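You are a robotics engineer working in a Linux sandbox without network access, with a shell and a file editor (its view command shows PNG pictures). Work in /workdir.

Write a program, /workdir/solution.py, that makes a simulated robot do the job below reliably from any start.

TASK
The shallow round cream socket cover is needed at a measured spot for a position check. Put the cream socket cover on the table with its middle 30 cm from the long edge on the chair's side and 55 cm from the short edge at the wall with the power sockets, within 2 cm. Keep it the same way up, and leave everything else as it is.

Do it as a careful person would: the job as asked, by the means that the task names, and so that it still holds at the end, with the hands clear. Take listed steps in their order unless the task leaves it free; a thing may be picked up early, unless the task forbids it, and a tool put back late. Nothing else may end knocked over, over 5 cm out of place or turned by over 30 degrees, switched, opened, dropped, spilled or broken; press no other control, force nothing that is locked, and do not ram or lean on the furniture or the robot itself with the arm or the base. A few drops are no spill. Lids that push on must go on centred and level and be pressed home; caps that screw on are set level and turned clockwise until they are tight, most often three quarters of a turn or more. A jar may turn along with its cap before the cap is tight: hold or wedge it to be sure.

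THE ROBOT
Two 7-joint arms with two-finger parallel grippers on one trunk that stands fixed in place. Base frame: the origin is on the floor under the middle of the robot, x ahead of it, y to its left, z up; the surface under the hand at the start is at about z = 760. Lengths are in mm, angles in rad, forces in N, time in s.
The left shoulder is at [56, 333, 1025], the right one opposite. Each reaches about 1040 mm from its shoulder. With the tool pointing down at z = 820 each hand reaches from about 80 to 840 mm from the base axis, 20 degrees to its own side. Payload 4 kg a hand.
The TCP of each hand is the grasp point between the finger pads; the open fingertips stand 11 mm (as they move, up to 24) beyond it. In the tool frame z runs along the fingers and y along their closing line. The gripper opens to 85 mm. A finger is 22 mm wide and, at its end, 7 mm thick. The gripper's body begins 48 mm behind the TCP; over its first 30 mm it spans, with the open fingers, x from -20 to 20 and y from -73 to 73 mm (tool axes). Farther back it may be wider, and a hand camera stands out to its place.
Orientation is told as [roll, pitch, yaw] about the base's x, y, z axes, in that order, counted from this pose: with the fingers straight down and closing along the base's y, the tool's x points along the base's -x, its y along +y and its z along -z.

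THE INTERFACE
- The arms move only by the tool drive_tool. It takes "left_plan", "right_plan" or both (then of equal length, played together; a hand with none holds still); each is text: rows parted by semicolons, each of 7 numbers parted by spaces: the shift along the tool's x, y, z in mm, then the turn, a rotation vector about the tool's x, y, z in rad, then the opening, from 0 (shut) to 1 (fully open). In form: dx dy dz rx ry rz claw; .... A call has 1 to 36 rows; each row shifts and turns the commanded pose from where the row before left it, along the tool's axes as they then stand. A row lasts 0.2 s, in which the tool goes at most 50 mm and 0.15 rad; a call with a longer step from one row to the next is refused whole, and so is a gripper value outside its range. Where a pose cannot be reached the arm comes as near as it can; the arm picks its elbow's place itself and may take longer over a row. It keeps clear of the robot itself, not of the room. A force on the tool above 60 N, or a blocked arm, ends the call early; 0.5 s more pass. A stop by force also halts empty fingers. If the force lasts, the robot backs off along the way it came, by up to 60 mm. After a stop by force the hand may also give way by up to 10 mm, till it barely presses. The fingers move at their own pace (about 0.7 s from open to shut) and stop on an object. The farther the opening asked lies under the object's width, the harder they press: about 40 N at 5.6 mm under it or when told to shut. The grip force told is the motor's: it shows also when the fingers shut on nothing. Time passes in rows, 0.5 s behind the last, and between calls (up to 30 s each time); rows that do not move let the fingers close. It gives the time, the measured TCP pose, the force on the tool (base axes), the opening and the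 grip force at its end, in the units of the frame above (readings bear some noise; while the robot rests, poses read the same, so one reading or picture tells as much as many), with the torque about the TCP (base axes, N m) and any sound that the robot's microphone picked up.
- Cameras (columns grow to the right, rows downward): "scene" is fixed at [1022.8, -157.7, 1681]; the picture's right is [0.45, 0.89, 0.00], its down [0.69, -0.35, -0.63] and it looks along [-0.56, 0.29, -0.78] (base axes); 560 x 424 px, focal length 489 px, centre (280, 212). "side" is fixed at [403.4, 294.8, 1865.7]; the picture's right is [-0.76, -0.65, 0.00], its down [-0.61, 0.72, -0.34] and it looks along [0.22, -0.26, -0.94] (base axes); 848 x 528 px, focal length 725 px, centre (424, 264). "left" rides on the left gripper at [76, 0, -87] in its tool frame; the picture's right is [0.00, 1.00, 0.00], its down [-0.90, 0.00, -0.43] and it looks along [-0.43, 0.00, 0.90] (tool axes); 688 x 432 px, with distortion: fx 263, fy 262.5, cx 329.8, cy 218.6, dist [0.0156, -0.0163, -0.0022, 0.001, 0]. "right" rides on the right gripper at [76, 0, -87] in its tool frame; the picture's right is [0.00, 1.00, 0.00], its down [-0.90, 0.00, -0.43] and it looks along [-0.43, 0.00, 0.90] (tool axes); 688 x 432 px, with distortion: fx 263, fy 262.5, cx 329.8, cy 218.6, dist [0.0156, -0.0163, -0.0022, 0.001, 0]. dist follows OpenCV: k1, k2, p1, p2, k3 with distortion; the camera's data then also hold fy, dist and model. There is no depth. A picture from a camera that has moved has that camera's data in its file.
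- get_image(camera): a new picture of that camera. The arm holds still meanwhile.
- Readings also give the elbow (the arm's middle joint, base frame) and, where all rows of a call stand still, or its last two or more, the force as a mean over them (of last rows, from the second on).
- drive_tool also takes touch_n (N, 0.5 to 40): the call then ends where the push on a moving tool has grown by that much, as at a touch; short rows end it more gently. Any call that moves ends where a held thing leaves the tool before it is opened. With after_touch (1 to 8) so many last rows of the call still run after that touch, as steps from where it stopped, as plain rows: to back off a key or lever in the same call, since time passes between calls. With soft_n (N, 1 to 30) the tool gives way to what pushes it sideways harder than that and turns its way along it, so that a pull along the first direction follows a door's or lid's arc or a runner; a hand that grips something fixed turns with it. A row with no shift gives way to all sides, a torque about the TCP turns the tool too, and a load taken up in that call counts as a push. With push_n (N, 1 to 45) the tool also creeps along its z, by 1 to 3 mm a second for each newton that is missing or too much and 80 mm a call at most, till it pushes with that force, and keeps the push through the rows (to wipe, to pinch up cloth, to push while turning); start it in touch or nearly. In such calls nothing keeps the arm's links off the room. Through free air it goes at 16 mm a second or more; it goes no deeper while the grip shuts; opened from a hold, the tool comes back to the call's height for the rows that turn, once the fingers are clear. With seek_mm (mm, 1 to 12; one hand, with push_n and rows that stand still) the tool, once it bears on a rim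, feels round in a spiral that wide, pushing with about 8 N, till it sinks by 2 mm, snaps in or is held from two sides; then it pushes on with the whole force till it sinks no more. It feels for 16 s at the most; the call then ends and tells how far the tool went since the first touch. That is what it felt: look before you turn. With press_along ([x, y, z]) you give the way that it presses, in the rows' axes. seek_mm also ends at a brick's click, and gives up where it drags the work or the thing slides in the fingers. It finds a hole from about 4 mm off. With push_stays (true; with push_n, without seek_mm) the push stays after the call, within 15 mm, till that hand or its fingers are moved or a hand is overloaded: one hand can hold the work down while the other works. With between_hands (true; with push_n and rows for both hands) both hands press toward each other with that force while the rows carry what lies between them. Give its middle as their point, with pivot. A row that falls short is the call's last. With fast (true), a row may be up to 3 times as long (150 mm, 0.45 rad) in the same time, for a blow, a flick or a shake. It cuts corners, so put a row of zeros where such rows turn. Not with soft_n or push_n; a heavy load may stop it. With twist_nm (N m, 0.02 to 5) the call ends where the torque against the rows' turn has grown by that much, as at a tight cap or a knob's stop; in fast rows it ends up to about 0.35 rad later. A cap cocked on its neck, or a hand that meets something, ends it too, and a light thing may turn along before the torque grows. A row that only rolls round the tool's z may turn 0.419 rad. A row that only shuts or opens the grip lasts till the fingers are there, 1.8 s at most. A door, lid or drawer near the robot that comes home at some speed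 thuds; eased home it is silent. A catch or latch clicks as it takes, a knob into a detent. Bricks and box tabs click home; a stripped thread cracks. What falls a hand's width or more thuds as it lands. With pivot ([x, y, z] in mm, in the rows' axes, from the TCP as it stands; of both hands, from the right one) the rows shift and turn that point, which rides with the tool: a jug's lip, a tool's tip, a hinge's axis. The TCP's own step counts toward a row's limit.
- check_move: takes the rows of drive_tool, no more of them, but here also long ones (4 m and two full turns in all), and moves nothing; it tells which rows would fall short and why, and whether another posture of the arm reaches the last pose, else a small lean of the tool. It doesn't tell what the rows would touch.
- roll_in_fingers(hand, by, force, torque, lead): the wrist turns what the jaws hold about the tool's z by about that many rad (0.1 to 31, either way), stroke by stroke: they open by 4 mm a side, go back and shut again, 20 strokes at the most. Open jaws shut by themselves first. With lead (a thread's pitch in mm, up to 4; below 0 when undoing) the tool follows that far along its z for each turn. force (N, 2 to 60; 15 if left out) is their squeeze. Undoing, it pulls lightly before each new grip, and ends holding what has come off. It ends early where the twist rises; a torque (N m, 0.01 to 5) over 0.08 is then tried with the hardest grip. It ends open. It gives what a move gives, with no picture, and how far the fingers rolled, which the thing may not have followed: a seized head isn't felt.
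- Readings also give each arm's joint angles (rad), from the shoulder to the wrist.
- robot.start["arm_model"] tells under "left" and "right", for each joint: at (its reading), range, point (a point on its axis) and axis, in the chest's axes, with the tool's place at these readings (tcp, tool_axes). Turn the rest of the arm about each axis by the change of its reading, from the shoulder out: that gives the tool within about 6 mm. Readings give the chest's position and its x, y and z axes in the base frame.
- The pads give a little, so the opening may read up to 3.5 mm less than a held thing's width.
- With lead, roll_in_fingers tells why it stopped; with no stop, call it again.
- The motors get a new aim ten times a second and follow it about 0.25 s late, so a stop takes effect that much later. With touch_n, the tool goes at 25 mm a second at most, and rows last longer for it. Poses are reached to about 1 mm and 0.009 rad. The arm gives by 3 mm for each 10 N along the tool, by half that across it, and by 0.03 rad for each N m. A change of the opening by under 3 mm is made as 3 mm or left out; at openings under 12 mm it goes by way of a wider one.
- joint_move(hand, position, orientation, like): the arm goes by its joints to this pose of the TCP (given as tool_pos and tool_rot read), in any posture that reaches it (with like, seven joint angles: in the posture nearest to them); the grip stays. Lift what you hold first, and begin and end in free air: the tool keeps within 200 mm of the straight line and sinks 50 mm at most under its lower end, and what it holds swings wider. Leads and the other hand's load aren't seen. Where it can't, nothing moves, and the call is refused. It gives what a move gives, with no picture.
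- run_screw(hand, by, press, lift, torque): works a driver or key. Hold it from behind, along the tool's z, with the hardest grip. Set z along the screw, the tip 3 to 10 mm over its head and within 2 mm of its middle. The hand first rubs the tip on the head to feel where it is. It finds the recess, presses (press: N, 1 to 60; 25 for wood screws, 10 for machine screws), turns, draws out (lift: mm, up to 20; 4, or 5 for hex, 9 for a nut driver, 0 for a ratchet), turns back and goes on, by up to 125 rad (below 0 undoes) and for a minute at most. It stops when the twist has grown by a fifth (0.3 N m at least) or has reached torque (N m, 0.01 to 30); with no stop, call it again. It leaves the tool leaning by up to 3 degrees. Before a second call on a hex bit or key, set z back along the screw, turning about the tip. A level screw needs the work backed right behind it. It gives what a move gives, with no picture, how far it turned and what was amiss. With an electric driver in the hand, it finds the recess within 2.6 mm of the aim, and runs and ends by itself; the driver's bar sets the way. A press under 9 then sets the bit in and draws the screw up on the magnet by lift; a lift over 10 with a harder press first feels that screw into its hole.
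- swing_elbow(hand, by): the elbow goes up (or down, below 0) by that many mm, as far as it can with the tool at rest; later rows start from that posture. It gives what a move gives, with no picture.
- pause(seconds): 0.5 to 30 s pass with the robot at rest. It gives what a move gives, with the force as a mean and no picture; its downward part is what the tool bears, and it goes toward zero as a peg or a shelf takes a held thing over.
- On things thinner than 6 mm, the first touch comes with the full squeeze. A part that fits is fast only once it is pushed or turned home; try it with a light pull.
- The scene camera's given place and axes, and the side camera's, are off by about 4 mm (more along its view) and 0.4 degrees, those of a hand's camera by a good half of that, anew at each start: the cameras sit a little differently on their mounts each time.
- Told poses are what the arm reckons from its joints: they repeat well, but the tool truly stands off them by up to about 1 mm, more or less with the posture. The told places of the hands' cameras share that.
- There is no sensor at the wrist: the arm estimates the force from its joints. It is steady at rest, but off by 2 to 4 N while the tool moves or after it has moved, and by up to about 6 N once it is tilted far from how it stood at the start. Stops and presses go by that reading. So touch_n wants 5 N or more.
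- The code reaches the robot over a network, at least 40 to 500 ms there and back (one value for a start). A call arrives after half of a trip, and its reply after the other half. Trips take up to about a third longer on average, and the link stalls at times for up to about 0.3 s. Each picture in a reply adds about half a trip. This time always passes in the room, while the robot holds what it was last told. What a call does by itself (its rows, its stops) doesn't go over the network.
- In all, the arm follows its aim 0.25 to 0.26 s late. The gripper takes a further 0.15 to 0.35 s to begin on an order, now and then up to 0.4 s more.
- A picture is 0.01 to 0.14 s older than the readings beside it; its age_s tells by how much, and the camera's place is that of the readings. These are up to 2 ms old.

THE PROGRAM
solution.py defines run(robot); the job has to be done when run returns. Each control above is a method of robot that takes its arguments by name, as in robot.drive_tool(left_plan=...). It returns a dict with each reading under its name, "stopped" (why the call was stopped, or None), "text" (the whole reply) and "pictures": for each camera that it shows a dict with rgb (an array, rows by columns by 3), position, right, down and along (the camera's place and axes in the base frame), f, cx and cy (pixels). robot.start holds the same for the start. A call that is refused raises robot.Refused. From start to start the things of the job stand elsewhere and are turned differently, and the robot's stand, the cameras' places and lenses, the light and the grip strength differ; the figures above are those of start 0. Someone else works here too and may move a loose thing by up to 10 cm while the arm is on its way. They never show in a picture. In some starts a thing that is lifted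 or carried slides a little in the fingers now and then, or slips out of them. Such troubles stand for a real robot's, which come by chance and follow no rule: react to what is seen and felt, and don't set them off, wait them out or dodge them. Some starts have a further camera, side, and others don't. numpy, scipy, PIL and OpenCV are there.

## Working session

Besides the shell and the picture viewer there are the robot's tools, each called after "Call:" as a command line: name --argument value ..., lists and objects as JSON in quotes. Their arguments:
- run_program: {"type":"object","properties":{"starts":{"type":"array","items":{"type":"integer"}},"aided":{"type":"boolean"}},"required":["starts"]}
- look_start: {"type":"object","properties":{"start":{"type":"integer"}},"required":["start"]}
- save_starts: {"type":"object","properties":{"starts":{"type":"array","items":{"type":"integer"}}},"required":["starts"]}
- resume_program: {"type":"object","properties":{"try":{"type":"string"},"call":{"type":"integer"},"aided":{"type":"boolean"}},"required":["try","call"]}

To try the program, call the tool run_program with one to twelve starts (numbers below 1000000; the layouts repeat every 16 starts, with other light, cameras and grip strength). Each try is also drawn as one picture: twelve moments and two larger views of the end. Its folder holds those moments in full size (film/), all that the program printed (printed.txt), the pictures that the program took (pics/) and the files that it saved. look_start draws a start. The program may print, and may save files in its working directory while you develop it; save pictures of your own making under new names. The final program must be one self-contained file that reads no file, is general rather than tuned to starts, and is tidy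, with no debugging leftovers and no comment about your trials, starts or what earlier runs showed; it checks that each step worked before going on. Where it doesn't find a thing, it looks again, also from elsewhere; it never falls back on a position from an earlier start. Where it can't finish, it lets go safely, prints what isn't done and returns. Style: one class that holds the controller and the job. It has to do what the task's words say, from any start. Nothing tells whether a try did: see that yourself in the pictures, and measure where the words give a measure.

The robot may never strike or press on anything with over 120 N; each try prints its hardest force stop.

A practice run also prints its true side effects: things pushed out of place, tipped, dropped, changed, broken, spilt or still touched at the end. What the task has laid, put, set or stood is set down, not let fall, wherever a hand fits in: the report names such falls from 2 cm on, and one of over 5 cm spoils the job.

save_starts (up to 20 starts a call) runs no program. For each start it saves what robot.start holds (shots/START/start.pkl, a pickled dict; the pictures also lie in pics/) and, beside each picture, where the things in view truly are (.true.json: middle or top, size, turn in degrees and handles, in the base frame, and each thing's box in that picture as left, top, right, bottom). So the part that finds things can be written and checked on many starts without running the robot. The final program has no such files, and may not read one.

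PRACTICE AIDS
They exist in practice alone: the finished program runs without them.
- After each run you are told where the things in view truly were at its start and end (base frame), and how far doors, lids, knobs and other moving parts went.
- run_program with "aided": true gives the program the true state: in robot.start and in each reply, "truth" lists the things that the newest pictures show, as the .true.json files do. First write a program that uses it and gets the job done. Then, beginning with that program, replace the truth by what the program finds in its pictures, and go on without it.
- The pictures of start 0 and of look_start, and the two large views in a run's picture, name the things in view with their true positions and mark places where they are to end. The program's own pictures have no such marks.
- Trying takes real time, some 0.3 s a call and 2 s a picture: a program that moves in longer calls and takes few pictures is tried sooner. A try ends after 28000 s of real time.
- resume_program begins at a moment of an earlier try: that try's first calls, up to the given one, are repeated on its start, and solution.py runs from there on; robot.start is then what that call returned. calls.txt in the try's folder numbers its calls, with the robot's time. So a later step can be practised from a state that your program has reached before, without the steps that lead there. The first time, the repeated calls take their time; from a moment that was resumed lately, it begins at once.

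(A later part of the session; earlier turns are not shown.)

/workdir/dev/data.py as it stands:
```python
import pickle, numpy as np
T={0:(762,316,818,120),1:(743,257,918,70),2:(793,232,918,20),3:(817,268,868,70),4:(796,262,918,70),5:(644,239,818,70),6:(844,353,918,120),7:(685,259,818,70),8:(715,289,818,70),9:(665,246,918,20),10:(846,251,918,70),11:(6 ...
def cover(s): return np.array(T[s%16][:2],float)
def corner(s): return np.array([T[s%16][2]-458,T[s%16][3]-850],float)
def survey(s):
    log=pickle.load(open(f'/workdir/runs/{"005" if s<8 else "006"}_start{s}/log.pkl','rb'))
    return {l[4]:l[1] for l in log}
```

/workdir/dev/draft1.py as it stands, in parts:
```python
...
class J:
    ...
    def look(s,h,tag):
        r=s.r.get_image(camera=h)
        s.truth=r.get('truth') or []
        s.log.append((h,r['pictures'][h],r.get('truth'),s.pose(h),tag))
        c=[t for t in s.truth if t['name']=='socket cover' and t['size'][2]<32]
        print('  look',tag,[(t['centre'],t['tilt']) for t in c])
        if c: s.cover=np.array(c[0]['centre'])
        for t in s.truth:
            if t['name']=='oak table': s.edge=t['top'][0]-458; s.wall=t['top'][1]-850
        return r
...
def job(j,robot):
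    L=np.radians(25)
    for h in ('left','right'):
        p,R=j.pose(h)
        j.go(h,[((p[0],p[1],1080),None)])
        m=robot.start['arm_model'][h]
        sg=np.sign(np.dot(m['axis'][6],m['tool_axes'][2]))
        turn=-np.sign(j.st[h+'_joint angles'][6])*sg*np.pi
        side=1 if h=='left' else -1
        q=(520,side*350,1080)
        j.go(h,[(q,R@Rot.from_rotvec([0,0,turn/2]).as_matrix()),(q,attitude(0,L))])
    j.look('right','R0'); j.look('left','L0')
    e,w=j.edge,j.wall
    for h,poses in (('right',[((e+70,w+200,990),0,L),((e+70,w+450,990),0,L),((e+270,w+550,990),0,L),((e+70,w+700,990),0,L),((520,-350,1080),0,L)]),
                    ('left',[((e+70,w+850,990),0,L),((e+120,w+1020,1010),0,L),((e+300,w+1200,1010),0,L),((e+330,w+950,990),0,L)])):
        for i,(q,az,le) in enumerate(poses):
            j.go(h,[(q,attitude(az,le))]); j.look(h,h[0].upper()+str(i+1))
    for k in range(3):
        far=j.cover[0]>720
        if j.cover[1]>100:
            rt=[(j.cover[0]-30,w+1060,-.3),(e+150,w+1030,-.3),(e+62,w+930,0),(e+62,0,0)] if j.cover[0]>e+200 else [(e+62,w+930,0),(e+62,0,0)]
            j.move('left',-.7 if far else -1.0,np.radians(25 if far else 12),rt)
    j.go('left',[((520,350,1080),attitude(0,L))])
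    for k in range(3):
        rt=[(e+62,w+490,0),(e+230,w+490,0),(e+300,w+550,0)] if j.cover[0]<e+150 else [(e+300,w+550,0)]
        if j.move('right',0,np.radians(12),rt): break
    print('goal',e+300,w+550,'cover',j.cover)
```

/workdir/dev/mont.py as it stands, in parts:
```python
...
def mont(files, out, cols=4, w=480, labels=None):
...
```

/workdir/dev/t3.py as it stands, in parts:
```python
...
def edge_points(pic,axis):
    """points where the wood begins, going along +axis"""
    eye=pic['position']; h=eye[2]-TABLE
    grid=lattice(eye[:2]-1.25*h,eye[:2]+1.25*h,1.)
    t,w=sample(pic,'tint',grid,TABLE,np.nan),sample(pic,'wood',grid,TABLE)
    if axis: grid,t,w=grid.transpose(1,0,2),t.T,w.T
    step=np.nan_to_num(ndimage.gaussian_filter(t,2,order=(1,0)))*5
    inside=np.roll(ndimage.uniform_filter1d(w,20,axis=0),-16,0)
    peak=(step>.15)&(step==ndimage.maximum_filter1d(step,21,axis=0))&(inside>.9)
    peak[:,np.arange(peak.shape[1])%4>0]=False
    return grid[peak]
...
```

```bash
cd /workdir && cp solution.py dev/survey_draft.py && cat > solution.py <<'E'
"""Put the cream socket cover 30 cm from the table's near edge and 55 cm from its wall edge.

The hand cameras measure the two edges, find the cover and map what else is on the table.
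The cover is carried round the other things, over bare wood. Where one arm cannot reach the
whole way, it sets the cover down and the other arm takes it on.
Lengths are in mm and angles in rad, in the base frame unless said otherwise.
"""
import cv2
import numpy as np
from scipy import ndimage, sparse
from scipy.sparse.csgraph import dijkstra
from scipy.spatial.transform import Rotation

# The job.
TABLE = 760.0
FROM_EDGES = np.array([300.0, 550.0])
CLOSE_ENOUGH = 8.0
ATTEMPTS = 14

# The cover: a barrel, as (height, radius), with two pin holes in its recessed floor.
PROFILE = np.array([(3, 25.5), (7, 27.7), (12, 28.5), (17, 27.7), (22, 25.5), (26, 23.0)])
WAIST, RADIUS = 12.0, 28.5
HOLE_HEIGHT, HOLE_RADIUS, HOLE_ANGLE = 14.0, 13.2, 0.88

# The robot. Hand shapes are spheres (x, y, z, radius) in the tool frame.
SIDES = {"left": 1, "right": -1}
UPPER_ARM, FOREARM, WRIST_TO_TCP = 421.0, 314.0, 309.0
FINGERS = [(x, s * y, z, r) for s in (-1, 1)
           for x, y, z, r in ((-6, 42, 12, 6), (6, 42, 12, 6), (0, 42, -5, 11), (0, 48, -25, 15))]
PALM = [(0, -53, -55, 20), (0, 53, -55, 20), (76, -20, -87, 22), (76, 20, -87, 22),
        (0, 0, -100, 42), (0, 0, -170, 45), (0, 0, -240, 45)]
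FINGER_ROW = 255
OPEN, AJAR, SHUT = 1.0, 0.88, 0.0

# Ways of looking, holding and carrying.
LOOK_LEAN, LOOK_Z, PARK_Z = np.radians(25), 1010.0, 1080.0
LEANS = np.radians([0, 10, 20, 30, 40])
HEADINGS = np.radians(np.arange(-150, 151, 7.5))
GRIP_Z = TABLE + 13.5
CARRY, HOVER, HIGH = 30.0, 80.0, 200.0
UP = np.array([0.0, 0.0, 1.0])

# The map.
CELL = 5.0
LEVELS = np.arange(0.0, 91.0, 6.0)
LAYERS = np.arange(0.0, 301.0, 10.0)
CHAIR_HEIGHT = 240.0


class CoverJob:
    """Drives the two arms and does the job."""

    def __init__(self, robot):
        self.robot = robot
        self.state = robot.start
        chest, axes = (np.array(robot.start[key]) for key in ("chest position", "chest axes"))
        self.shoulder = {hand: chest + robot.start["arm_model"][hand]["point"][1] @ axes
                         for hand in SIDES}
        self.reach = dict.fromkeys(SIDES, 712.0)
        self.views = []
        self.normals = self.corner = self.goal = self.cover = None
        self.holder = None

    # ------------------------------------------------------------------ the job

    def run(self):
        try:
            for hand in SIDES:
                self.unfold(hand)
            self.survey()
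            self.deliver()
        except (RuntimeError, self.robot.Refused) as problem:
            print(f"Not done: the cover is not confirmed at its spot, because {problem}.")
            self.withdraw()

    def survey(self):
        """Measure the table, find the cover and look over the stretch between it and the goal."""
        for hand in SIDES:
            self.look(hand)
        self.measure_table()
        self.look_down("right", self.corner + (130, 260))
        self.park("right")
        self.measure_table()
        self.search()
        low, high = sorted((self.goal[1], self.cover[1]))
        stations = np.linspace(low - 60, high + 60, int((high - low + 120) / 230) + 2)
        near, far = self.corner[0] + 90, max(self.goal[0], self.cover[0])
        for hand, side in SIDES.items():
            own = sorted((y for y in stations if (y > 0) == (side > 0)), key=abs)
            for spot in [(far, y) for y in own[::-1]] + [(near, y) for y in own]:
                self.look_down(hand, spot)
            self.park(hand)
        self.measure_table()
        print(f"Table corner {self.corner.round()}, goal {self.goal.round()}, "
              f"cover {self.cover.round()}.")

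    def deliver(self):
        """Move the cover, leg by leg, until it is seen at the goal with the hands clear."""
        for _ in range(ATTEMPTS):
            hand, lean, way = self.plan_leg()
            if self.pick_up(hand, lean, *way[0]):
                self.carry(hand, lean, way)
            self.let_go(hand)
            if not self.follow(hand):
                self.park(hand)
                self.search()
            elif np.linalg.norm(self.cover - self.goal) < CLOSE_ENOUGH and self.confirm(hand):
                return
            print(f"The cover is at {self.cover.round()}.")
        raise RuntimeError(f"it was still off after {ATTEMPTS} attempts")

    def confirm(self, hand):
        """Clear the hand away and see that the cover has stayed at the goal."""
        placed = self.cover
        self.look_down(hand, self.goal - (60, 0))
        if not self.update_cover(self.views[-1], placed) or np.linalg.norm(self.cover - placed) > 10:
            self.park(hand)
            self.search()
            return False
        self.park(hand)
        edge, wall = self.normals @ (placed - self.corner)
        print(f"Done: the cover stands {edge:.0f} mm from the long edge "
              f"and {wall:.0f} mm from the short edge.")
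        return True

    def search(self):
        """Find the cover from the parked hands, or else from all over the table."""
        for hand in SIDES:
            if self.update_cover(self.look(hand)):
                return
        for hand, side in SIDES.items():
            for x, y in ((700, 330), (800, 100), (550, 100), (550, 330), (650, 550)):
                spot = np.array([x, max(side * y, self.corner[1] + 260)])
                if self.update_cover(self.look_down(hand, spot)):
                    self.park(hand)
                    return
            self.park(hand)
        raise RuntimeError("it cannot be seen standing the right way up")

    def follow(self, hand):
        """Find the cover again near where it was: from where the hand is, then from above."""
        if self.update_cover(self.look(hand), self.cover):
            self.rise(hand, HIGH)
            return True
        self.rise(hand, HIGH)
        return any(self.update_cover(self.look_down(hand, self.cover + shift), self.cover)
                   for shift in ((-40, 0), (-100, 60)))

    def pick_up(self, hand, lean, point, heading):
        """Close in on the cover, checking its place on the way, and grip it. True if it is held."""
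        for other in SIDES:
            if other != hand:
                self.park(other)
        for height in (HIGH, HOVER):
            position, axes = self.grip_pose(np.append(self.cover, GRIP_Z + height), heading, lean)
            self.travel(hand, self.within_reach(hand, position, axes), axes, AJAR)
            seen = self.update_cover(self.look(hand), self.cover)
            if not seen or np.linalg.norm(self.cover - point[:2]) > 12:
                print("The cover is not where it was.")
                return False
        position, axes = self.grip_pose(np.append(self.cover, GRIP_Z), heading, lean)
        touched = (self.drive(hand, [(position + 40 * UP, axes)], AJAR, stride=20)
                   or self.drive(hand, [(position, axes)], AJAR, touch_n=8))
        if np.linalg.norm(self.pose(hand)[0] - position) > 5:
            print("The fingers touched something." if touched else "The arm fell short.")
            self.reach[hand] -= 0 if touched else 10
            return False
        self.set_claw(hand, SHUT)
        if not self.holds(hand):
            print("The grip missed the cover.")
            return False
        self.holder = hand
        return True

    def carry(self, hand, lean, way):
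        """Lift the cover, take it along the way and set it down, unless it is lost first."""
        poses = [self.grip_pose(point, heading, lean) for point, heading in way]
        position, axes = self.pose(hand)
        poses[0] = (np.append(position[:2], poses[0][0][2]), axes)
        stopped = self.drive(hand, poses[:1], SHUT, stride=15)
        if not stopped and self.holds(hand):
            stopped = self.drive(hand, poses[1:], SHUT, stride=25)
        position, axes = self.pose(hand)
        self.cover = (position + axes @ self.contact(lean))[:2]
        if stopped:
            print(f"The carry ended early: {stopped}")
        if not self.holds(hand):
            print("The cover slipped out.")
            self.holder = None
            return
        if not stopped:
            self.drive(hand, [(poses[-1][0] - 15 * UP, poses[-1][1])], SHUT, stride=15)
            position = poses[-1][0]
        self.set_down(hand, position[:2])

    def set_down(self, hand, xy):
        """Lower the held cover until the table bears it."""
        axes = self.pose(hand)[1]
        rest = GRIP_Z - (axes @ self.contact(np.arccos(min(1.0, -axes[2, 2]))))[2]
        for touch in (6, 9, 12):
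            self.drive(hand, [(np.append(xy, rest - 3), axes)], SHUT, touch_n=touch)
            if self.pose(hand)[0][2] < rest + 6 or not self.holds(hand):
                break
        self.holder = None

    def let_go(self, hand):
        self.set_claw(hand, AJAR)
        self.rise(hand, HOVER)

    def withdraw(self):
        """Put down what is held and lift both hands clear."""
        for hand in SIDES:
            try:
                if self.holder == hand:
                    self.set_down(hand, self.pose(hand)[0][:2])
                self.let_go(hand)
                self.rise(hand, HIGH)
            except (RuntimeError, self.robot.Refused) as problem:
                print(f"The {hand} hand could not be cleared: {problem}.")

    # ------------------------------------------------------------------ moving

    @staticmethod
    def attitude(heading, lean):
        """Tool axes with the fingers leaning toward a heading, and the camera on that side."""
        return Rotation.from_euler("ZYX", [heading, -lean, np.pi]).as_matrix()

    @staticmethod
    def contact(lean):
        """The point on the pads, in the tool frame, that meets the cover's waist."""
        return np.array([-8 * np.sin(lean), 0.0, 12.0])

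    def grip_pose(self, point, heading, lean):
        axes = self.attitude(heading, lean)
        return point - axes @ self.contact(lean), axes

    def pose(self, hand):
        turn = Rotation.from_euler("xyz", self.state[f"{hand}_tool_rot"]).as_matrix()
        return np.array(self.state[f"{hand}_tool_pos"]), turn * (-1, 1, -1)

    def holds(self, hand):
        return -9 < self.state[f"{hand}_gripper_width"] - 2 * RADIUS < 3

    def within_reach(self, hand, position, axes):
        """The position, drawn level toward the shoulder as far as the arm's length requires."""
        wrist = position - WRIST_TO_TCP * axes[:, 2] - self.shoulder[hand]
        span = np.sqrt(self.reach[hand] ** 2 - wrist[2] ** 2)
        excess = max(0.0, 1 - span / np.linalg.norm(wrist[:2]))
        return position - excess * np.append(wrist[:2], 0)

    def drive(self, hand, poses, claw, stride=45.0, **options):
        """Go straight from pose to pose. Returns why the move was stopped, or None."""
        position, axes = self.pose(hand)
        rows = []
        for goal, goal_axes in poses:
            turn = Rotation.from_matrix(axes.T @ goal_axes).as_rotvec()
            count = int(max(np.linalg.norm(goal - position) / stride, np.linalg.norm(turn) / 0.14)) + 1
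            for _ in range(count):
                row = [*(axes.T @ (goal - position) / count), *(turn / count), claw]
                rows.append(" ".join(f"{value:.4f}" for value in row))
                axes = axes @ Rotation.from_rotvec(turn / count).as_matrix()
            position = goal
        for first in range(0, len(rows), 36):
            plan = {f"{hand}_plan": ";".join(rows[first:first + 36])}
            self.state = self.robot.drive_tool(**plan, **options)
            if self.state["stopped"]:
                return self.state["stopped"]
        return None

    def travel(self, hand, position, axes, claw=OPEN):
        """Move the empty hand through free air."""
        stopped = self.drive(hand, [(position, axes)], claw)
        if stopped:
            raise RuntimeError(f"the {hand} arm was stopped ({stopped})")

    def set_claw(self, hand, claw):
        self.state = self.robot.drive_tool(**{f"{hand}_plan": f"0 0 0 0 0 0 {claw}"})

    def rise(self, hand, height):
        """Bring the open hand up to a height over the gripping level, if it is below that."""
        position, axes = self.pose(hand)
        if position[2] < GRIP_Z + height:
            position[2] = GRIP_Z + height + 10
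            if height > HOVER:
                position = self.within_reach(hand, position, axes)
            self.travel(hand, position, axes, AJAR)

    def park_pose(self, hand):
        return np.array([520.0, 350.0 * SIDES[hand], PARK_Z]), self.attitude(0, LOOK_LEAN)

    def park(self, hand):
        position, axes = self.park_pose(hand)
        if np.linalg.norm(self.pose(hand)[0] - position) > 10:
            self.travel(hand, position, axes)

    def unfold(self, hand):
        """Rise and park, rolling the camera to the outer side the way the wrist has room for."""
        position, axes = self.pose(hand)
        self.travel(hand, np.append(position[:2], max(position[2], PARK_Z)), axes)
        position, goal_axes = self.park_pose(hand)
        if axes[:, 0] @ goal_axes[:, 0] < 0:
            model = self.robot.start["arm_model"][hand]
            sense = np.sign(np.dot(model["axis"][6], model["tool_axes"][2]) * model["at"][6])
            self.travel(hand, position, axes @ Rotation.from_euler("z", -sense * np.pi / 2).as_matrix())
        self.travel(hand, position, goal_axes)

    # ------------------------------------------------------------------ seeing

    def look(self, hand):
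        """Take a picture and add its layers: colour against the table's, bare wood, pale things."""
        view = dict(self.robot.get_image(camera=hand)["pictures"][hand])
        self.views.append(self.add_layers(view))
        return view

    def look_down(self, hand, spot):
        axes = self.attitude(0, LOOK_LEAN)
        self.travel(hand, self.within_reach(hand, np.array([spot[0] - 32, spot[1], LOOK_Z]), axes), axes)
        return self.look(hand)

    @staticmethod
    def add_layers(view):
        rgb = view["rgb"].astype(np.float32) + 4
        red, green, blue = cv2.split(cv2.GaussianBlur(rgb, (0, 0), 0.8))
        warmth, redness = np.log(red / blue), np.log(red / green)
        table = (warmth > 0.45) & (redness > 0.15) & (redness < 0.55) & (red > 80)
        if table.sum() < 500:
            table = red > 0
        warmth, redness = warmth - np.median(warmth[table]), redness - np.median(redness[table])
        light = green / np.median(green[table])
        wood = (warmth > -0.27) & (warmth < 0.6) & (np.abs(redness - 0.2 * warmth) < 0.13) & (light > 0.42)
        wood = cv2.morphologyEx(wood.astype(np.uint8), cv2.MORPH_OPEN,
                                cv2.getStructuringElement(cv2.MORPH_ELLIPSE, (7, 7)))
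        pale = (np.clip((-warmth - 0.15) / 0.25, 0, 1) * np.clip((light - 0.4) / 0.15, 0, 1)
                * (warmth > -1.1) * (redness > -0.45))
        view.update(wood=wood.astype(np.float32), pale=pale, warmth=warmth, grey=np.log(rgb.mean(2)),
                    tint=(red - blue) / max(1.0, np.median((red - blue)[table])))
        return view

    @staticmethod
    def project(view, xy, height):
        """Pixel columns and rows of points at a height over the table; NaN outside the lens's field."""
        z = np.broadcast_to(TABLE + height, xy.shape[:-1])
        rays = np.concatenate([xy, z[..., None]], -1) - view["position"]
        depth = rays @ view["along"]
        depth = np.where(depth > 1, depth, np.nan)
        x, y = rays @ view["right"] / depth, rays @ view["down"] / depth
        k1, k2, p1, p2, k3 = view["dist"]
        r2 = x * x + y * y
        gain = np.where(r2 < 3, 1 + r2 * (k1 + r2 * (k2 + r2 * k3)), np.nan)
        return (view["cx"] - 0.5 + view["f"] * (x * gain + 2 * p1 * x * y + p2 * (r2 + 2 * x * x)),
                view["cy"] - 0.5 + view["fy"] * (y * gain + p1 * (r2 + 2 * y * y) + 2 * p2 * x * y))

    def sample(self, view, layer, xy, height, outside=0.0):
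        maps = (np.nan_to_num(m, nan=-9).astype(np.float32) for m in self.project(view, xy, height))
        return cv2.remap(layer, *maps, cv2.INTER_LINEAR, borderValue=outside)

    @staticmethod
    def lattice(low, high, step):
        return np.stack(np.meshgrid(*(np.arange(a, b, step) for a, b in zip(low, high)), indexing="ij"), -1)

    def field_of(self, view):
        """A millimetre lattice over the part of the table that a view shows well."""
        eye = np.asarray(view["position"])
        span = 1.25 * (eye[2] - TABLE)
        return self.lattice(eye[:2] - span, eye[:2] + span, 1.0)

    def edge_points(self, view):
        """Where the wood begins, scanning away from the robot and scanning away from the wall."""
        grid = self.field_of(view)
        tint = self.sample(view, view["tint"], grid, 0, np.nan)
        wood = self.sample(view, view["wood"], grid, 0)
        found = []
        for axis in (0, 1):
            step = 5 * np.nan_to_num(ndimage.gaussian_filter(tint, 2, order=(1 - axis, axis)))
            behind = np.roll(ndimage.uniform_filter1d(wood, 20, axis), -16, axis)
            peak = (step > 0.15) & (step == ndimage.maximum_filter1d(step, 21, axis)) & (behind > 0.9)
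            found.append(grid[peak])
        return found

    @staticmethod
    def best_line(points, normal):
        """The points on the best-filled line with this normal."""
        if not len(points):
            return points
        offsets = points @ normal
        ordered = np.sort(offsets)
        counts = np.searchsorted(ordered, ordered + 6) - np.arange(len(ordered))
        return points[np.abs(offsets - ordered[counts.argmax()] - 3) < 6]

    def measure_table(self):
        """Fit the near edge and, square to it, the wall edge, and set the goal from them."""
        for view in self.views:
            if "edges" not in view:
                view["edges"] = self.edge_points(view)
        near, wall = (np.vstack([view["edges"][axis] for view in self.views]) for axis in (0, 1))
        near = max((self.best_line(near, (np.cos(a), np.sin(a))) for a in np.radians(np.arange(-15, 15, 0.5))),
                   key=len)
        if len(near) < 300:
            raise RuntimeError("the table's long edge cannot be seen")
        angle = -np.arctan(np.polyfit(near[:, 1], near[:, 0], 1)[0])
        self.normals = np.array([[np.cos(angle), np.sin(angle)], [-np.sin(angle), np.cos(angle)]])
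        wall = self.best_line(wall[wall[:, 1] < self.shoulder["right"][1]], self.normals[1])
        if len(wall) < 200:
            raise RuntimeError("the table's short edge cannot be seen")
        self.corner = [near.mean(0) @ self.normals[0], wall.mean(0) @ self.normals[1]] @ self.normals
        self.goal = self.corner + FROM_EDGES @ self.normals

    def pin_holes(self, view, grid):
        """How clearly two dark dots lie about each lattice point as the pin holes do about the middle."""
        grey = self.sample(view, view["grey"], grid, HOLE_HEIGHT)
        xx, yy, xy = (ndimage.gaussian_filter(grey, 1.7, order=order) for order in ((2, 0), (0, 2), (1, 1)))
        dots = 1.7 ** 2 * ((xx + yy) / 2 - np.hypot((xx - yy) / 2, xy))
        dots = cv2.dilate(dots, np.ones((3, 3), np.uint8))
        score = np.zeros_like(dots)
        for turn in np.radians(np.arange(0, 360, 8)):
            pair = (np.roll(dots, (round(HOLE_RADIUS * np.cos(a)), round(HOLE_RADIUS * np.sin(a))), (0, 1))
                    for a in (turn - HOLE_ANGLE, turn + HOLE_ANGLE))
            score = np.maximum(score, np.minimum(*pair))
        return score

    def fit_outline(self, view, middle):
        """Fit the barrel's silhouette. Returns its middle and the share of the outline that agrees."""
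        eye = np.asarray(view["position"])
        turns = np.linspace(0, 2 * np.pi, 72, endpoint=False)
        normals = np.stack([np.cos(turns), np.sin(turns)], 1)
        terms = np.c_[normals, np.ones(len(turns))]
        scale = (eye[2] - TABLE - WAIST) / (eye[2] - TABLE - PROFILE[:, 0])
        radii = PROFILE[:, 1] * scale
        for band in (7, 4, 4):
            centres = eye[:2] + np.outer(scale, middle - eye[:2])
            outermost = np.argmax(normals @ centres.T + radii, 1)
            offsets = np.arange(-band - 1.5, band + 1.6, 0.5)
            rays = centres[outermost, None] + (radii[outermost, None] + offsets)[..., None] * normals[:, None]
            warmth, grey = (self.sample(view, view[key], rays, WAIST, np.nan) for key in ("warmth", "grey"))
            step = np.nan_to_num(warmth[:, 6:] - warmth[:, :-6] + 0.3 * np.clip(grey[:, :-6] - grey[:, 6:], 0, 0.3))
            miss = offsets[3:-3][step.argmax(1)]
            clear = (step.max(1) > 0.06) & (np.abs(miss) < band)
            if clear.sum() < 20:
                return middle, 0.0
            weights = clear * 1.0
            for _ in range(8):
                fit = np.linalg.lstsq(terms * weights[:, None], miss * weights, rcond=None)[0]
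                errors = miss - terms @ fit
                weights = clear / (1 + (errors / 1.5) ** 2)
            middle = middle + fit[:2]
        return middle, np.mean(clear & (np.abs(errors) < 1.5)) * (abs(fit[2]) < 2.5)

    def update_cover(self, view, near=None):
        """Look for a pale disc with pin holes and the cover's outline; keep its place if there is one."""
        grid = self.field_of(view) if near is None else self.lattice(near - 170, near + 170, 1.0)
        pale = self.sample(view, view["pale"], grid, WAIST)
        radius = np.hypot(*np.mgrid[-40:41, -40:41])
        disc, ring = (cv2.filter2D(pale, -1, mask / mask.sum())
                      for mask in (radius < 25, (radius > 33) & (radius < 40)))
        score = np.minimum(self.pin_holes(view, grid) / 0.12, 1) * (disc - 0.5 * ring) * (disc > 0.6)
        peaks = (score > 0.15) & (score == ndimage.maximum_filter(score, 15))
        fits = [self.fit_outline(view, peak) for peak in grid[peaks][np.argsort(-score[peaks])[:20]]]
        middle, agreement = max(fits, key=lambda fit: fit[1], default=(None, 0.0))
        if agreement < 0.66:
            return False
        self.cover = middle
        view["cover"] = middle
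        return True

    # ------------------------------------------------------------------ planning

    def relief(self, grid):
        """Heights of all but the cover: space is empty where some view sees bare wood through it."""
        empty = np.zeros((len(LEVELS), *grid.shape[:2]), bool)
        blocked = np.zeros(empty.shape, int)
        turns = np.linspace(0, 2 * np.pi, 24)
        circle = (RADIUS + 7) * np.stack([np.cos(turns), np.sin(turns)], 1)
        for view in self.views:
            wood = view["wood"].copy()
            rim = view.get("cover", self.cover) + circle
            outline = np.vstack([np.stack(self.project(view, rim, height), 1) for height in (0, 28)])
            if np.isfinite(outline).all():
                cv2.fillConvexPoly(wood, cv2.convexHull(outline.astype(np.int32)), 1)
            votes = 2 * cv2.erode(wood, np.ones((5, 5), np.uint8)) - 1
            votes[FINGER_ROW:] = np.maximum(votes[FINGER_ROW:], 0)
            for index, level in enumerate(LEVELS):
                vote = self.sample(view, votes, grid, level)
                empty[index] |= vote > 0.5
                blocked[index] += vote < -0.5
        solid = ~np.logical_or.accumulate(empty) | (~empty & (blocked > 1))
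        return (solid * (LEVELS + LEVELS[1])[:, None, None]).max(0)

    def find_route(self, grid, heights, on_table):
        """Grip points from the cover to the goal that keep wide of things and of the table's edges."""
        room = ndimage.distance_transform_edt((heights == 0) & on_table) * CELL - RADIUS
        toll = (1 + (40 / np.maximum(room, 2)) ** 2 + 1e5 * ~on_table).ravel()
        cells = np.arange(toll.size).reshape(heights.shape)
        links = [(cells[1:], cells[:-1], 1), (cells[:, 1:], cells[:, :-1], 1),
                 (cells[1:, 1:], cells[:-1, :-1], 2 ** 0.5), (cells[1:, :-1], cells[:-1, 1:], 2 ** 0.5)]
        graph = sum(sparse.csr_matrix(((toll[a] + toll[b]).ravel() * length, (a.ravel(), b.ravel())),
                                      (toll.size, toll.size)) for a, b, length in links)
        spots = grid.reshape(-1, 2)
        cell, last = (np.linalg.norm(spots - end, axis=1).argmin() for end in (self.cover, self.goal))
        onward = dijkstra(graph, directed=False, indices=last, return_predecessors=True)[1]
        path = [self.cover]
        while cell != last:
            cell = onward[cell]
            path.append(spots[cell])
        path = np.pad(path + [self.goal], ((12, 12), (0, 0)), "reflect", reflect_type="odd")
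        path = ndimage.gaussian_filter1d(path, 3, axis=0)[12:-12]
        run = np.append(0, np.cumsum(np.linalg.norm(np.diff(path, axis=0), axis=1)))
        marks = np.linspace(0, run[-1], int(run[-1] / 20) + 2)
        route = np.stack([np.interp(marks, run, path[:, axis]) for axis in (0, 1)], 1)
        under = [heights.ravel()[np.linalg.norm(spots - spot, axis=1) < RADIUS].max(initial=0) for spot in route]
        return np.c_[route, GRIP_Z + CARRY + ndimage.maximum_filter1d(under, 3)]

    def pose_costs(self, hand, lean, points, grid, gaps):
        """For each grip point and heading: how crowded the hand is and how awkward the arm."""
        axes = np.array([self.attitude(heading, lean) for heading in HEADINGS])
        tcp = points[:, None] - axes @ self.contact(lean)
        spheres = np.array(FINGERS + PALM, float)
        centres = tcp[:, :, None] + np.einsum("hij,sj->hsi", axes, spheres[:, :3])
        index = (centres - (*grid[0, 0], TABLE)) / (CELL, CELL, LAYERS[1])
        gap = ndimage.map_coordinates(gaps, np.moveaxis(index, -1, 0), order=1, mode="nearest") - spheres[:, 3]
        crowding = (np.maximum(25 - gap, 0) / 10) ** 2 @ ([1.0] * len(FINGERS) + [0.3] * len(PALM))

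        wrist = tcp - WRIST_TO_TCP * axes[:, :, 2] - self.shoulder[hand]
        length = np.linalg.norm(wrist, axis=-1)
        swivel = HEADINGS - np.arctan2(wrist[..., 1], wrist[..., 0])
        forearm_dip = (np.arccos(np.clip((length ** 2 + FOREARM ** 2 - UPPER_ARM ** 2) / (2 * length * FOREARM), -1, 1))
                       - np.arcsin(wrist[..., 2] / length))
        wrist_bend = np.arctan2(np.cos(lean), np.sin(lean) * np.cos(swivel)) - forearm_dip
        awkward = (np.maximum(0.35 - wrist_bend, 0) / 0.1) ** 2 + 0.1 * swivel ** 2 + 2 * lean ** 2
        hovering = np.linalg.norm(wrist + (GRIP_Z + HOVER - points[:, 2, None, None]) * UP, axis=-1)
        possible = (hovering < self.reach[hand]) & (length > 300) & (np.abs(swivel) < 1.9)
        return np.where(possible, crowding + awkward, np.inf)

    @staticmethod
    def sweep(carrying, handling):
        """Least cost of arriving at each point and heading, turning by one heading a point at most."""
        totals = [handling[0]]
        for cost in carrying[1:]:
            before = np.pad(totals[-1], 1, constant_values=np.inf)
            totals.append(cost + np.minimum(before[1:-1], np.minimum(before[:-2], before[2:]) + 0.1))
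        return np.array(totals)

    def plan_leg(self):
        """Choose the hand, its lean and its way, as (grip point, heading), to the goal or to a hand-over."""
        grid = self.lattice(self.corner + (-150, -20), self.corner + (700, 1600), CELL)
        inside = ((grid - self.corner) @ self.normals.T).min(-1)
        heights = np.where(inside > 15, self.relief(grid), 0)
        route = self.find_route(grid, heights, inside > 0)
        solid = np.where(inside < -15, CHAIR_HEIGHT, heights)[..., None] > LAYERS
        spacing = (CELL, CELL, LAYERS[1])
        gaps = ndimage.distance_transform_edt(~solid, spacing) - ndimage.distance_transform_edt(solid, spacing)

        resting = np.c_[route[:, :2], np.full(len(route), GRIP_Z)]
        over_things = route[:, 2, None] > GRIP_Z + CARRY
        legs, remainder = {}, np.full(len(route), np.inf)
        for hand in SIDES:
            for lean in LEANS:
                carrying = self.pose_costs(hand, lean, route, grid, gaps)
                handling = 10 * self.pose_costs(hand, lean, resting, grid, gaps) + 1e4 * over_things
                legs[hand, lean] = self.sweep(carrying, handling), handling
                second_leg = self.sweep(carrying[::-1], handling[::-1])[::-1] + handling
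                remainder = np.minimum(remainder, second_leg.min(1))
        remainder = np.minimum(remainder + 40, 1e5 * np.arange(len(route), 0, -1))
        remainder[0], remainder[-1] = np.inf, 0
        costs = {leg: totals + handling + remainder[:, None] for leg, (totals, handling) in legs.items()}
        hand, lean = min(costs, key=lambda leg: costs[leg].min())
        if not np.isfinite(costs[hand, lean].min()):
            raise RuntimeError("neither hand can reach it")

        end, choice = np.unravel_index(costs[hand, lean].argmin(), costs[hand, lean].shape)
        choices = [choice]
        for totals in legs[hand, lean][0][end - 1::-1]:
            change = np.abs(np.arange(len(HEADINGS)) - choices[0])
            choices.insert(0, np.where(change <= 1, totals + 0.1 * change, np.inf).argmin())
        print(f"The {hand} hand takes the cover to {route[end, :2].round()}.")
        return hand, lean, list(zip(route, HEADINGS[choices]))


def run(robot):
    CoverJob(robot).run()
E
cd dev && cat > t5.py <<'E'
import sys,pickle,time; sys.path.insert(0,'/workdir')
import numpy as np, cv2, solution as S
from data import *; from mont import mont
class R: pass
def job(s):
    r=R(); r.start=pickle.load(open(f'/workdir/shots/{s%16}/start.pkl','rb')); return S.CoverJob(r)
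def draw(j,legs):
    grid=j.lattice(j.corner+(-100,200),j.corner+(560,1350),S.CELL)
    H=j.relief(grid); im=cv2.resize(cv2.applyColorMap((H[::-1,::-1]*2.6).astype(np.uint8),cv2.COLORMAP_JET),None,fx=4,fy=4,interpolation=0)
    top=grid[-1,-1]+2.5
    px=lambda p:(int((top[1]-p[1])*.8),int((top[0]-p[0])*.8))
    for hand,lean,way in legs:
        col=(255,255,255) if hand=='left' else (255,0,255)
        for i,(p,h) in enumerate(way):
            cv2.circle(im,px(p),2,col,-1)
            if i%4==0 or i==len(way)-1:
                t,A=j.grip_pose(p,h,lean)
                cv2.line(im,px(p+A[:,1]*45),px(p-A[:,1]*45),col,1); cv2.line(im,px(p),px(p+25*np.array([np.cos(h),np.sin(h),0])),(0,255,0),1)
        for p,_ in (way[0],way[-1]): cv2.circle(im,px(p),23,col,1)
    return im
if __name__=='__main__':
  ims=[]
  for s in map(int,sys.argv[1:]):
    j=job(s); d=survey(s); t=time.time()
    j.views=[j.add_layers(dict(p)) for p in d.values()]
    j.measure_table(); ok=j.update_cover(j.views[1]); print(s,'corner err',(j.corner-corner(s)).round(1),'goal err',(j.goal-corner(s)-(300,550)).round(1),'cover',ok,(j.cover-cover(s)).round(1),round(time.time()-t,1))
    for v in j.views: v['cover']=j.cover
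    legs=[]
    for k in range(3):
        t=time.time(); leg=j.plan_leg(); legs.append(leg); j.cover=leg[2][-1][0][:2]
        print('   ',leg[0],np.degrees(leg[1]),np.degrees([h for p,h in leg[2]][::4]).round(),max(p[2] for p,h in leg[2]),round(time.time()-t,1))
        if np.linalg.norm(j.cover-j.goal)<1: break
    ims.append(draw(j,legs))
  mont(ims,'o.png',cols=2,w=920,labels=sys.argv[1:])
E
python3 t5.py 0 1 2 5 6 9
```

```text
0 corner err [1.1 6.9] goal err [0.3 7.4] cover True [ 3.6 -0.1] 1.5
The left hand takes the cover to [431. 245.].
    left 10.0 [-53. -22.   7.   7.   7.  30.] 803.5 0.6
The right hand takes the cover to [ 660. -173.].
    right 0.0 [38. 38. 38. 38. 38. 38. 38. 38. 30.] 803.5 0.6
1 corner err [-3.3 -0.2] goal err [-3.4 -0.1] cover True [ 2.  -0.4] 1.3
The left hand takes the cover to [ 525. -139.].
    left 0.0 [ 98.  68.  38.   7. -15. -22. -22. -22. -22.] 803.5 0.6
The right hand takes the cover to [ 757. -230.].
    right 10.0 [45. 45. 45. 38. 22.] 803.5 0.5
2 corner err [2.7 1.8] goal err [0.8 2.9] cover True [4.7 6. ] 1.3
The left hand takes the cover to [547. 221.].
    left 20.0 [-45. -38. -38. -38.] 803.5 0.6
The right hand takes the cover to [ 761. -277.].
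    right 10.0 [45. 45. 30. 38. 38. 38. 38. 53. 45. 22.] 803.5 0.6
5 corner err [-6.1  3. ] goal err [-2.8  1.1] cover True [ 1.5 -0.5] 1.3
The left hand takes the cover to [439. 226.].
    left 10.0 [-38.  -7.   0.   7.  38.] 803.5 0.6
The right hand takes the cover to [ 657. -229.].
    right 0.0 [30. 30. 30. 30. 30. 30. 30. 30. 22. 22.] 803.5 0.6Traceback (most recent call last):
  File "/workdir/dev/t5.py", line 26, in <module>
    j.measure_table(); ok=j.update_cover(j.views[1]); print(s,'corner err',(j.corner-corner(s)).round(1),'goal err',(j.goal-corner(s)-(300,550)).round(1),'cover',ok,(j.cover-cover(s)).round(1),round(time.time()-t,1))
                                                                                                                                                                      ~~~~~~~^~~~~~~~~
TypeError: unsupported operand type(s) for -: 'NoneType' and 'float'
```

View /workdir/dev/o.png

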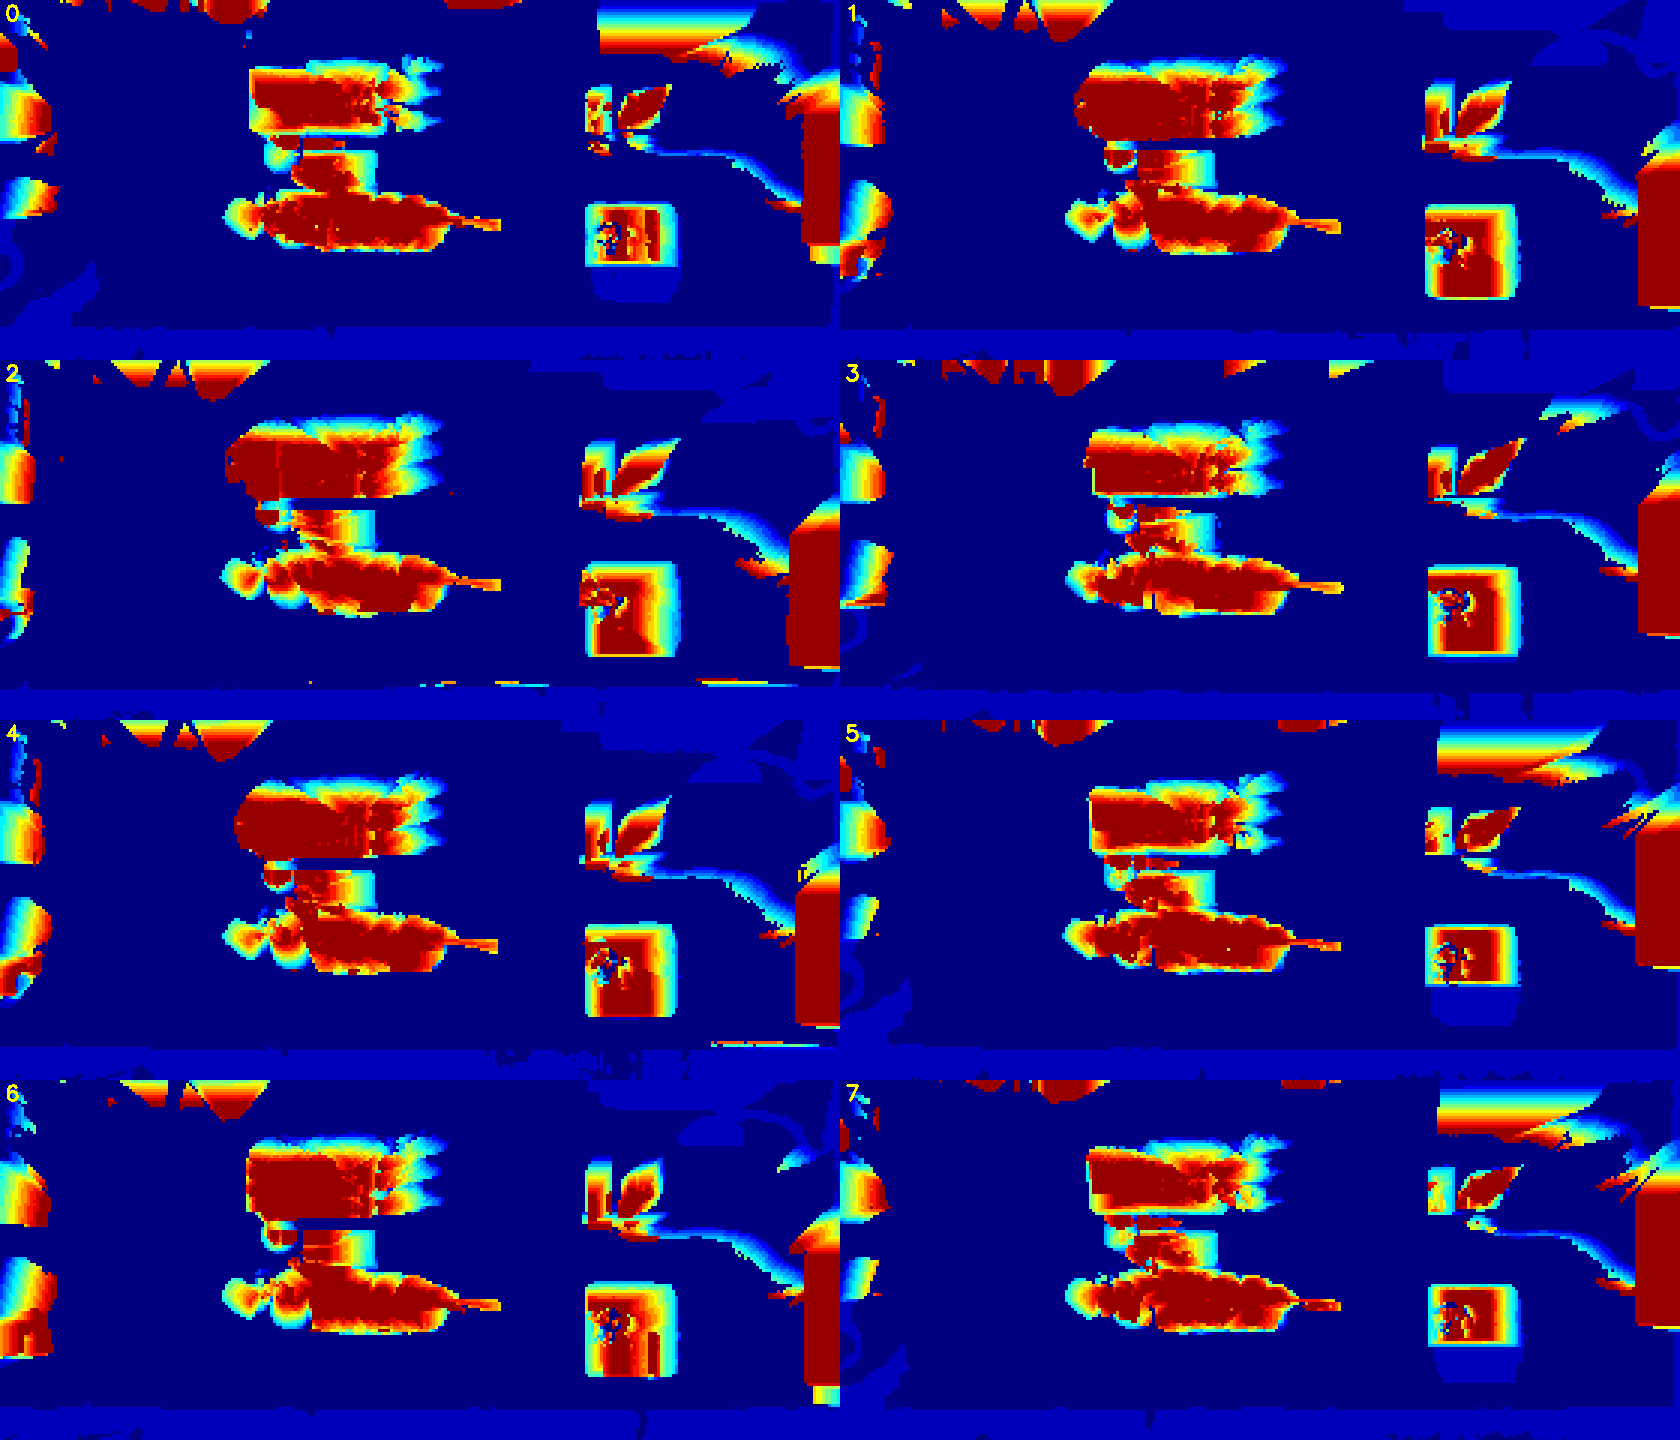

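```bash
cd /workdir/dev && sed -i 's/ok=j.update_cover(j.views\[1\]);/ok=j.update_cover(j.views[1]) or j.update_cover(j.views[-1]);/' t5.py && python3 t5.py 0 1 2 5 6 9 10 14 && cat > t6.py <<'E'
from t5 import *
for s in range(16):
    j=job(s); out=[]
    for k,p in survey(s).items():
        v=j.add_layers(dict(p)); ok=j.update_cover(v)
        out.append(f'{k}:{np.linalg.norm(j.cover-cover(s)):4.1f}' if ok else f'{k}:  - ')
    print(s,' '.join(out))
E
python3 t6.py
```

```text
0 corner err [1.1 6.9] goal err [0.3 7.4] cover True [ 3.6 -0.1] 1.4
The left hand takes the cover to [431. 245.].
    left 10.0 [-53. -22.   7.   7.   7.  30.] 803.5 0.6
The right hand takes the cover to [ 660. -173.].
    right 0.0 [38. 38. 38. 38. 38. 38. 38. 38. 30.] 803.5 0.6
1 corner err [-3.3 -0.2] goal err [-3.4 -0.1] cover True [ 2.  -0.4] 1.4
The left hand takes the cover to [ 525. -139.].
    left 0.0 [ 98.  68.  38.   7. -15. -22. -22. -22. -22.] 803.5 0.6
The right hand takes the cover to [ 757. -230.].
    right 10.0 [45. 45. 45. 38. 22.] 803.5 0.5
2 corner err [2.7 1.8] goal err [0.8 2.9] cover True [4.7 6. ] 1.3
The left hand takes the cover to [547. 221.].
    left 20.0 [-45. -38. -38. -38.] 803.5 0.6
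The right hand takes the cover to [ 761. -277.].
    right 10.0 [45. 45. 30. 38. 38. 38. 38. 53. 45. 22.] 803.5 0.6
5 corner err [-6.1  3. ] goal err [-2.8  1.1] cover True [ 1.5 -0.5] 1.3
The left hand takes the cover to [439. 226.].
    left 10.0 [-38.  -7.   0.   7.  38.] 803.5 0.6
The right hand takes the cover to [ 657. -229.].
    right 0.0 [30. 30. 30. 30. 30. 30. 30. 30. 22. 22.] 803.5 0.5
6 corner err [-1.8  2.9] goal err [-1.3  2.6] cover True [4.1 3.9] 1.5
The left hand takes the cover to [531. 231.].
    left 20.0 [ -7.  -7.  -7. -30. -60. -90.] 803.5 0.6
The right hand takes the cover to [ 759. -177.].
    right 10.0 [45. 38. 38. 38. 38. 38. 38. 38. 22.] 803.5 0.5
9 corner err [0.2 2.5] goal err [-0.1  2.6] cover True [-2.1  1.9] 1.4
The left hand takes the cover to [ 526. -176.].
    left 0.0 [-60. -30. -30. -30. -30. -30. -30.] 803.5 0.6
The right hand takes the cover to [ 760. -277.].
    right 10.0 [53. 53. 53. 45. 22.] 803.5 0.6
10 corner err [0.5 4. ] goal err [0.4 4.1] cover True [ 7.3 -1.5] 1.3
The left hand takes the cover to [537. 235.].
    left 40.0 [-60. -45. -45. -53. -60. -82.] 803.5 0.6
The right hand takes the cover to [ 760. -226.].
    right 10.0 [38. 38. 38. 45. 45. 45. 45. 45. 38. 22.] 803.5 0.6
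14 corner err [-0.2  1.9] goal err [-1.3  2.5] cover True [-4.3  1.2] 1.4
The left hand takes the cover to [487. 193.].
    left 0.0 [90. 60. 30. 15. 15.] 803.5 0.6
The right hand takes the cover to [ 709. -278.].
    right 0.0 [30. 30. 30. 30. 30. 30. 30. 53. 45. 22.] 803.5 0.6
0 R0:  -  L0: 3.6 R1:  -  R2:  -  R3:  -  R4:  -  L1:  -  L2: 2.0 L3: 0.9 L4: 1.5 L5: 0.4
1 R0:  -  L0: 2.1 R1:  -  R2:  -  R3:  -  R4:  -  L1:  -  L2: 1.8 L3: 1.0 L4: 2.4 L5: 1.3
2 R0:  -  L0: 7.6 R1:  -  R2:  -  R3:  -  R4:  -  L1:  -  L2: 8.4 L3: 5.2 L4: 9.2 L5: 5.4
3 R0:  -  L0: 9.4 R1:  -  R2:  -  R3:  -  R4:  -  L1:  -  L2: 9.1 L3: 6.4 L4: 7.8 L5: 5.6
4 R0:  -  L0: 6.9 R1:  -  R2:  -  R3:  -  R4:  -  L1:  -  L2: 7.4 L3: 0.7 L4: 4.1 L5: 2.2
5 R0:  -  L0: 1.5 R1:  -  R2:  -  R3:  -  R4:  -  L1: 1.4 L2: 1.6 L3:  -  L4: 2.5 L5: 1.7
6 R0:  -  L0:  -  R1:  -  R2:  -  R3:  -  R4:  -  L1:  -  L2:  -  L3: 2.5 L4: 3.9 L5: 5.7
7 R0:  -  L0: 7.5 R1:  -  R2:  -  R3:  -  R4: 0.6 L1:  -  L2: 6.1 L3:  -  L4: 3.0 L5: 1.0
8 R0:  -  L0: 6.5 R1:  -  R2:  -  R3:  -  R4:  -  L1: 7.2 L2: 6.5 L3: 2.5 L4:  -  L5: 1.9
9 R0:  -  L0: 2.9 R1:  -  R2:  -  R3:  -  R4:13.7 L1: 2.7 L2: 2.7 L3:  -  L4: 0.7 L5: 2.1
10 R0:  -  L0: 7.5 R1:  -  R2:  -  R3:  -  R4:  -  L1:  -  L2:  -  L3: 5.2 L4: 6.1 L5: 5.2
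11 R0:  -  L0: 3.1 R1:  -  R2:  -  R3:  -  R4: 2.1 L1: 8.3 L2: 3.1 L3:  -  L4: 5.8 L5: 1.7
12 R0:  -  L0: 3.8 R1:  -  R2:  -  R3:  -  R4:  -  L1:  -  L2: 3.4 L3: 2.7 L4: 2.1 L5: 2.8
13 R0:  -  L0: 2.8 R1:  -  R2:  -  R3:  -  R4:  -  L1: 3.5 L2: 3.0 L3:  -  L4: 4.7 L5: 3.7
14 R0:  -  L0: 4.5 R1:  -  R2:  -  R3:  -  R4:  -  L1:  -  L2: 3.6 L3: 2.9 L4: 2.3 L5: 2.1
15 R0:  -  L0: 2.0 R1:  -  R2:  -  R3:  -  R4:96.8 L1: 3.6 L2: 2.6 L3:  -  L4:  -  L5: 3.1
```

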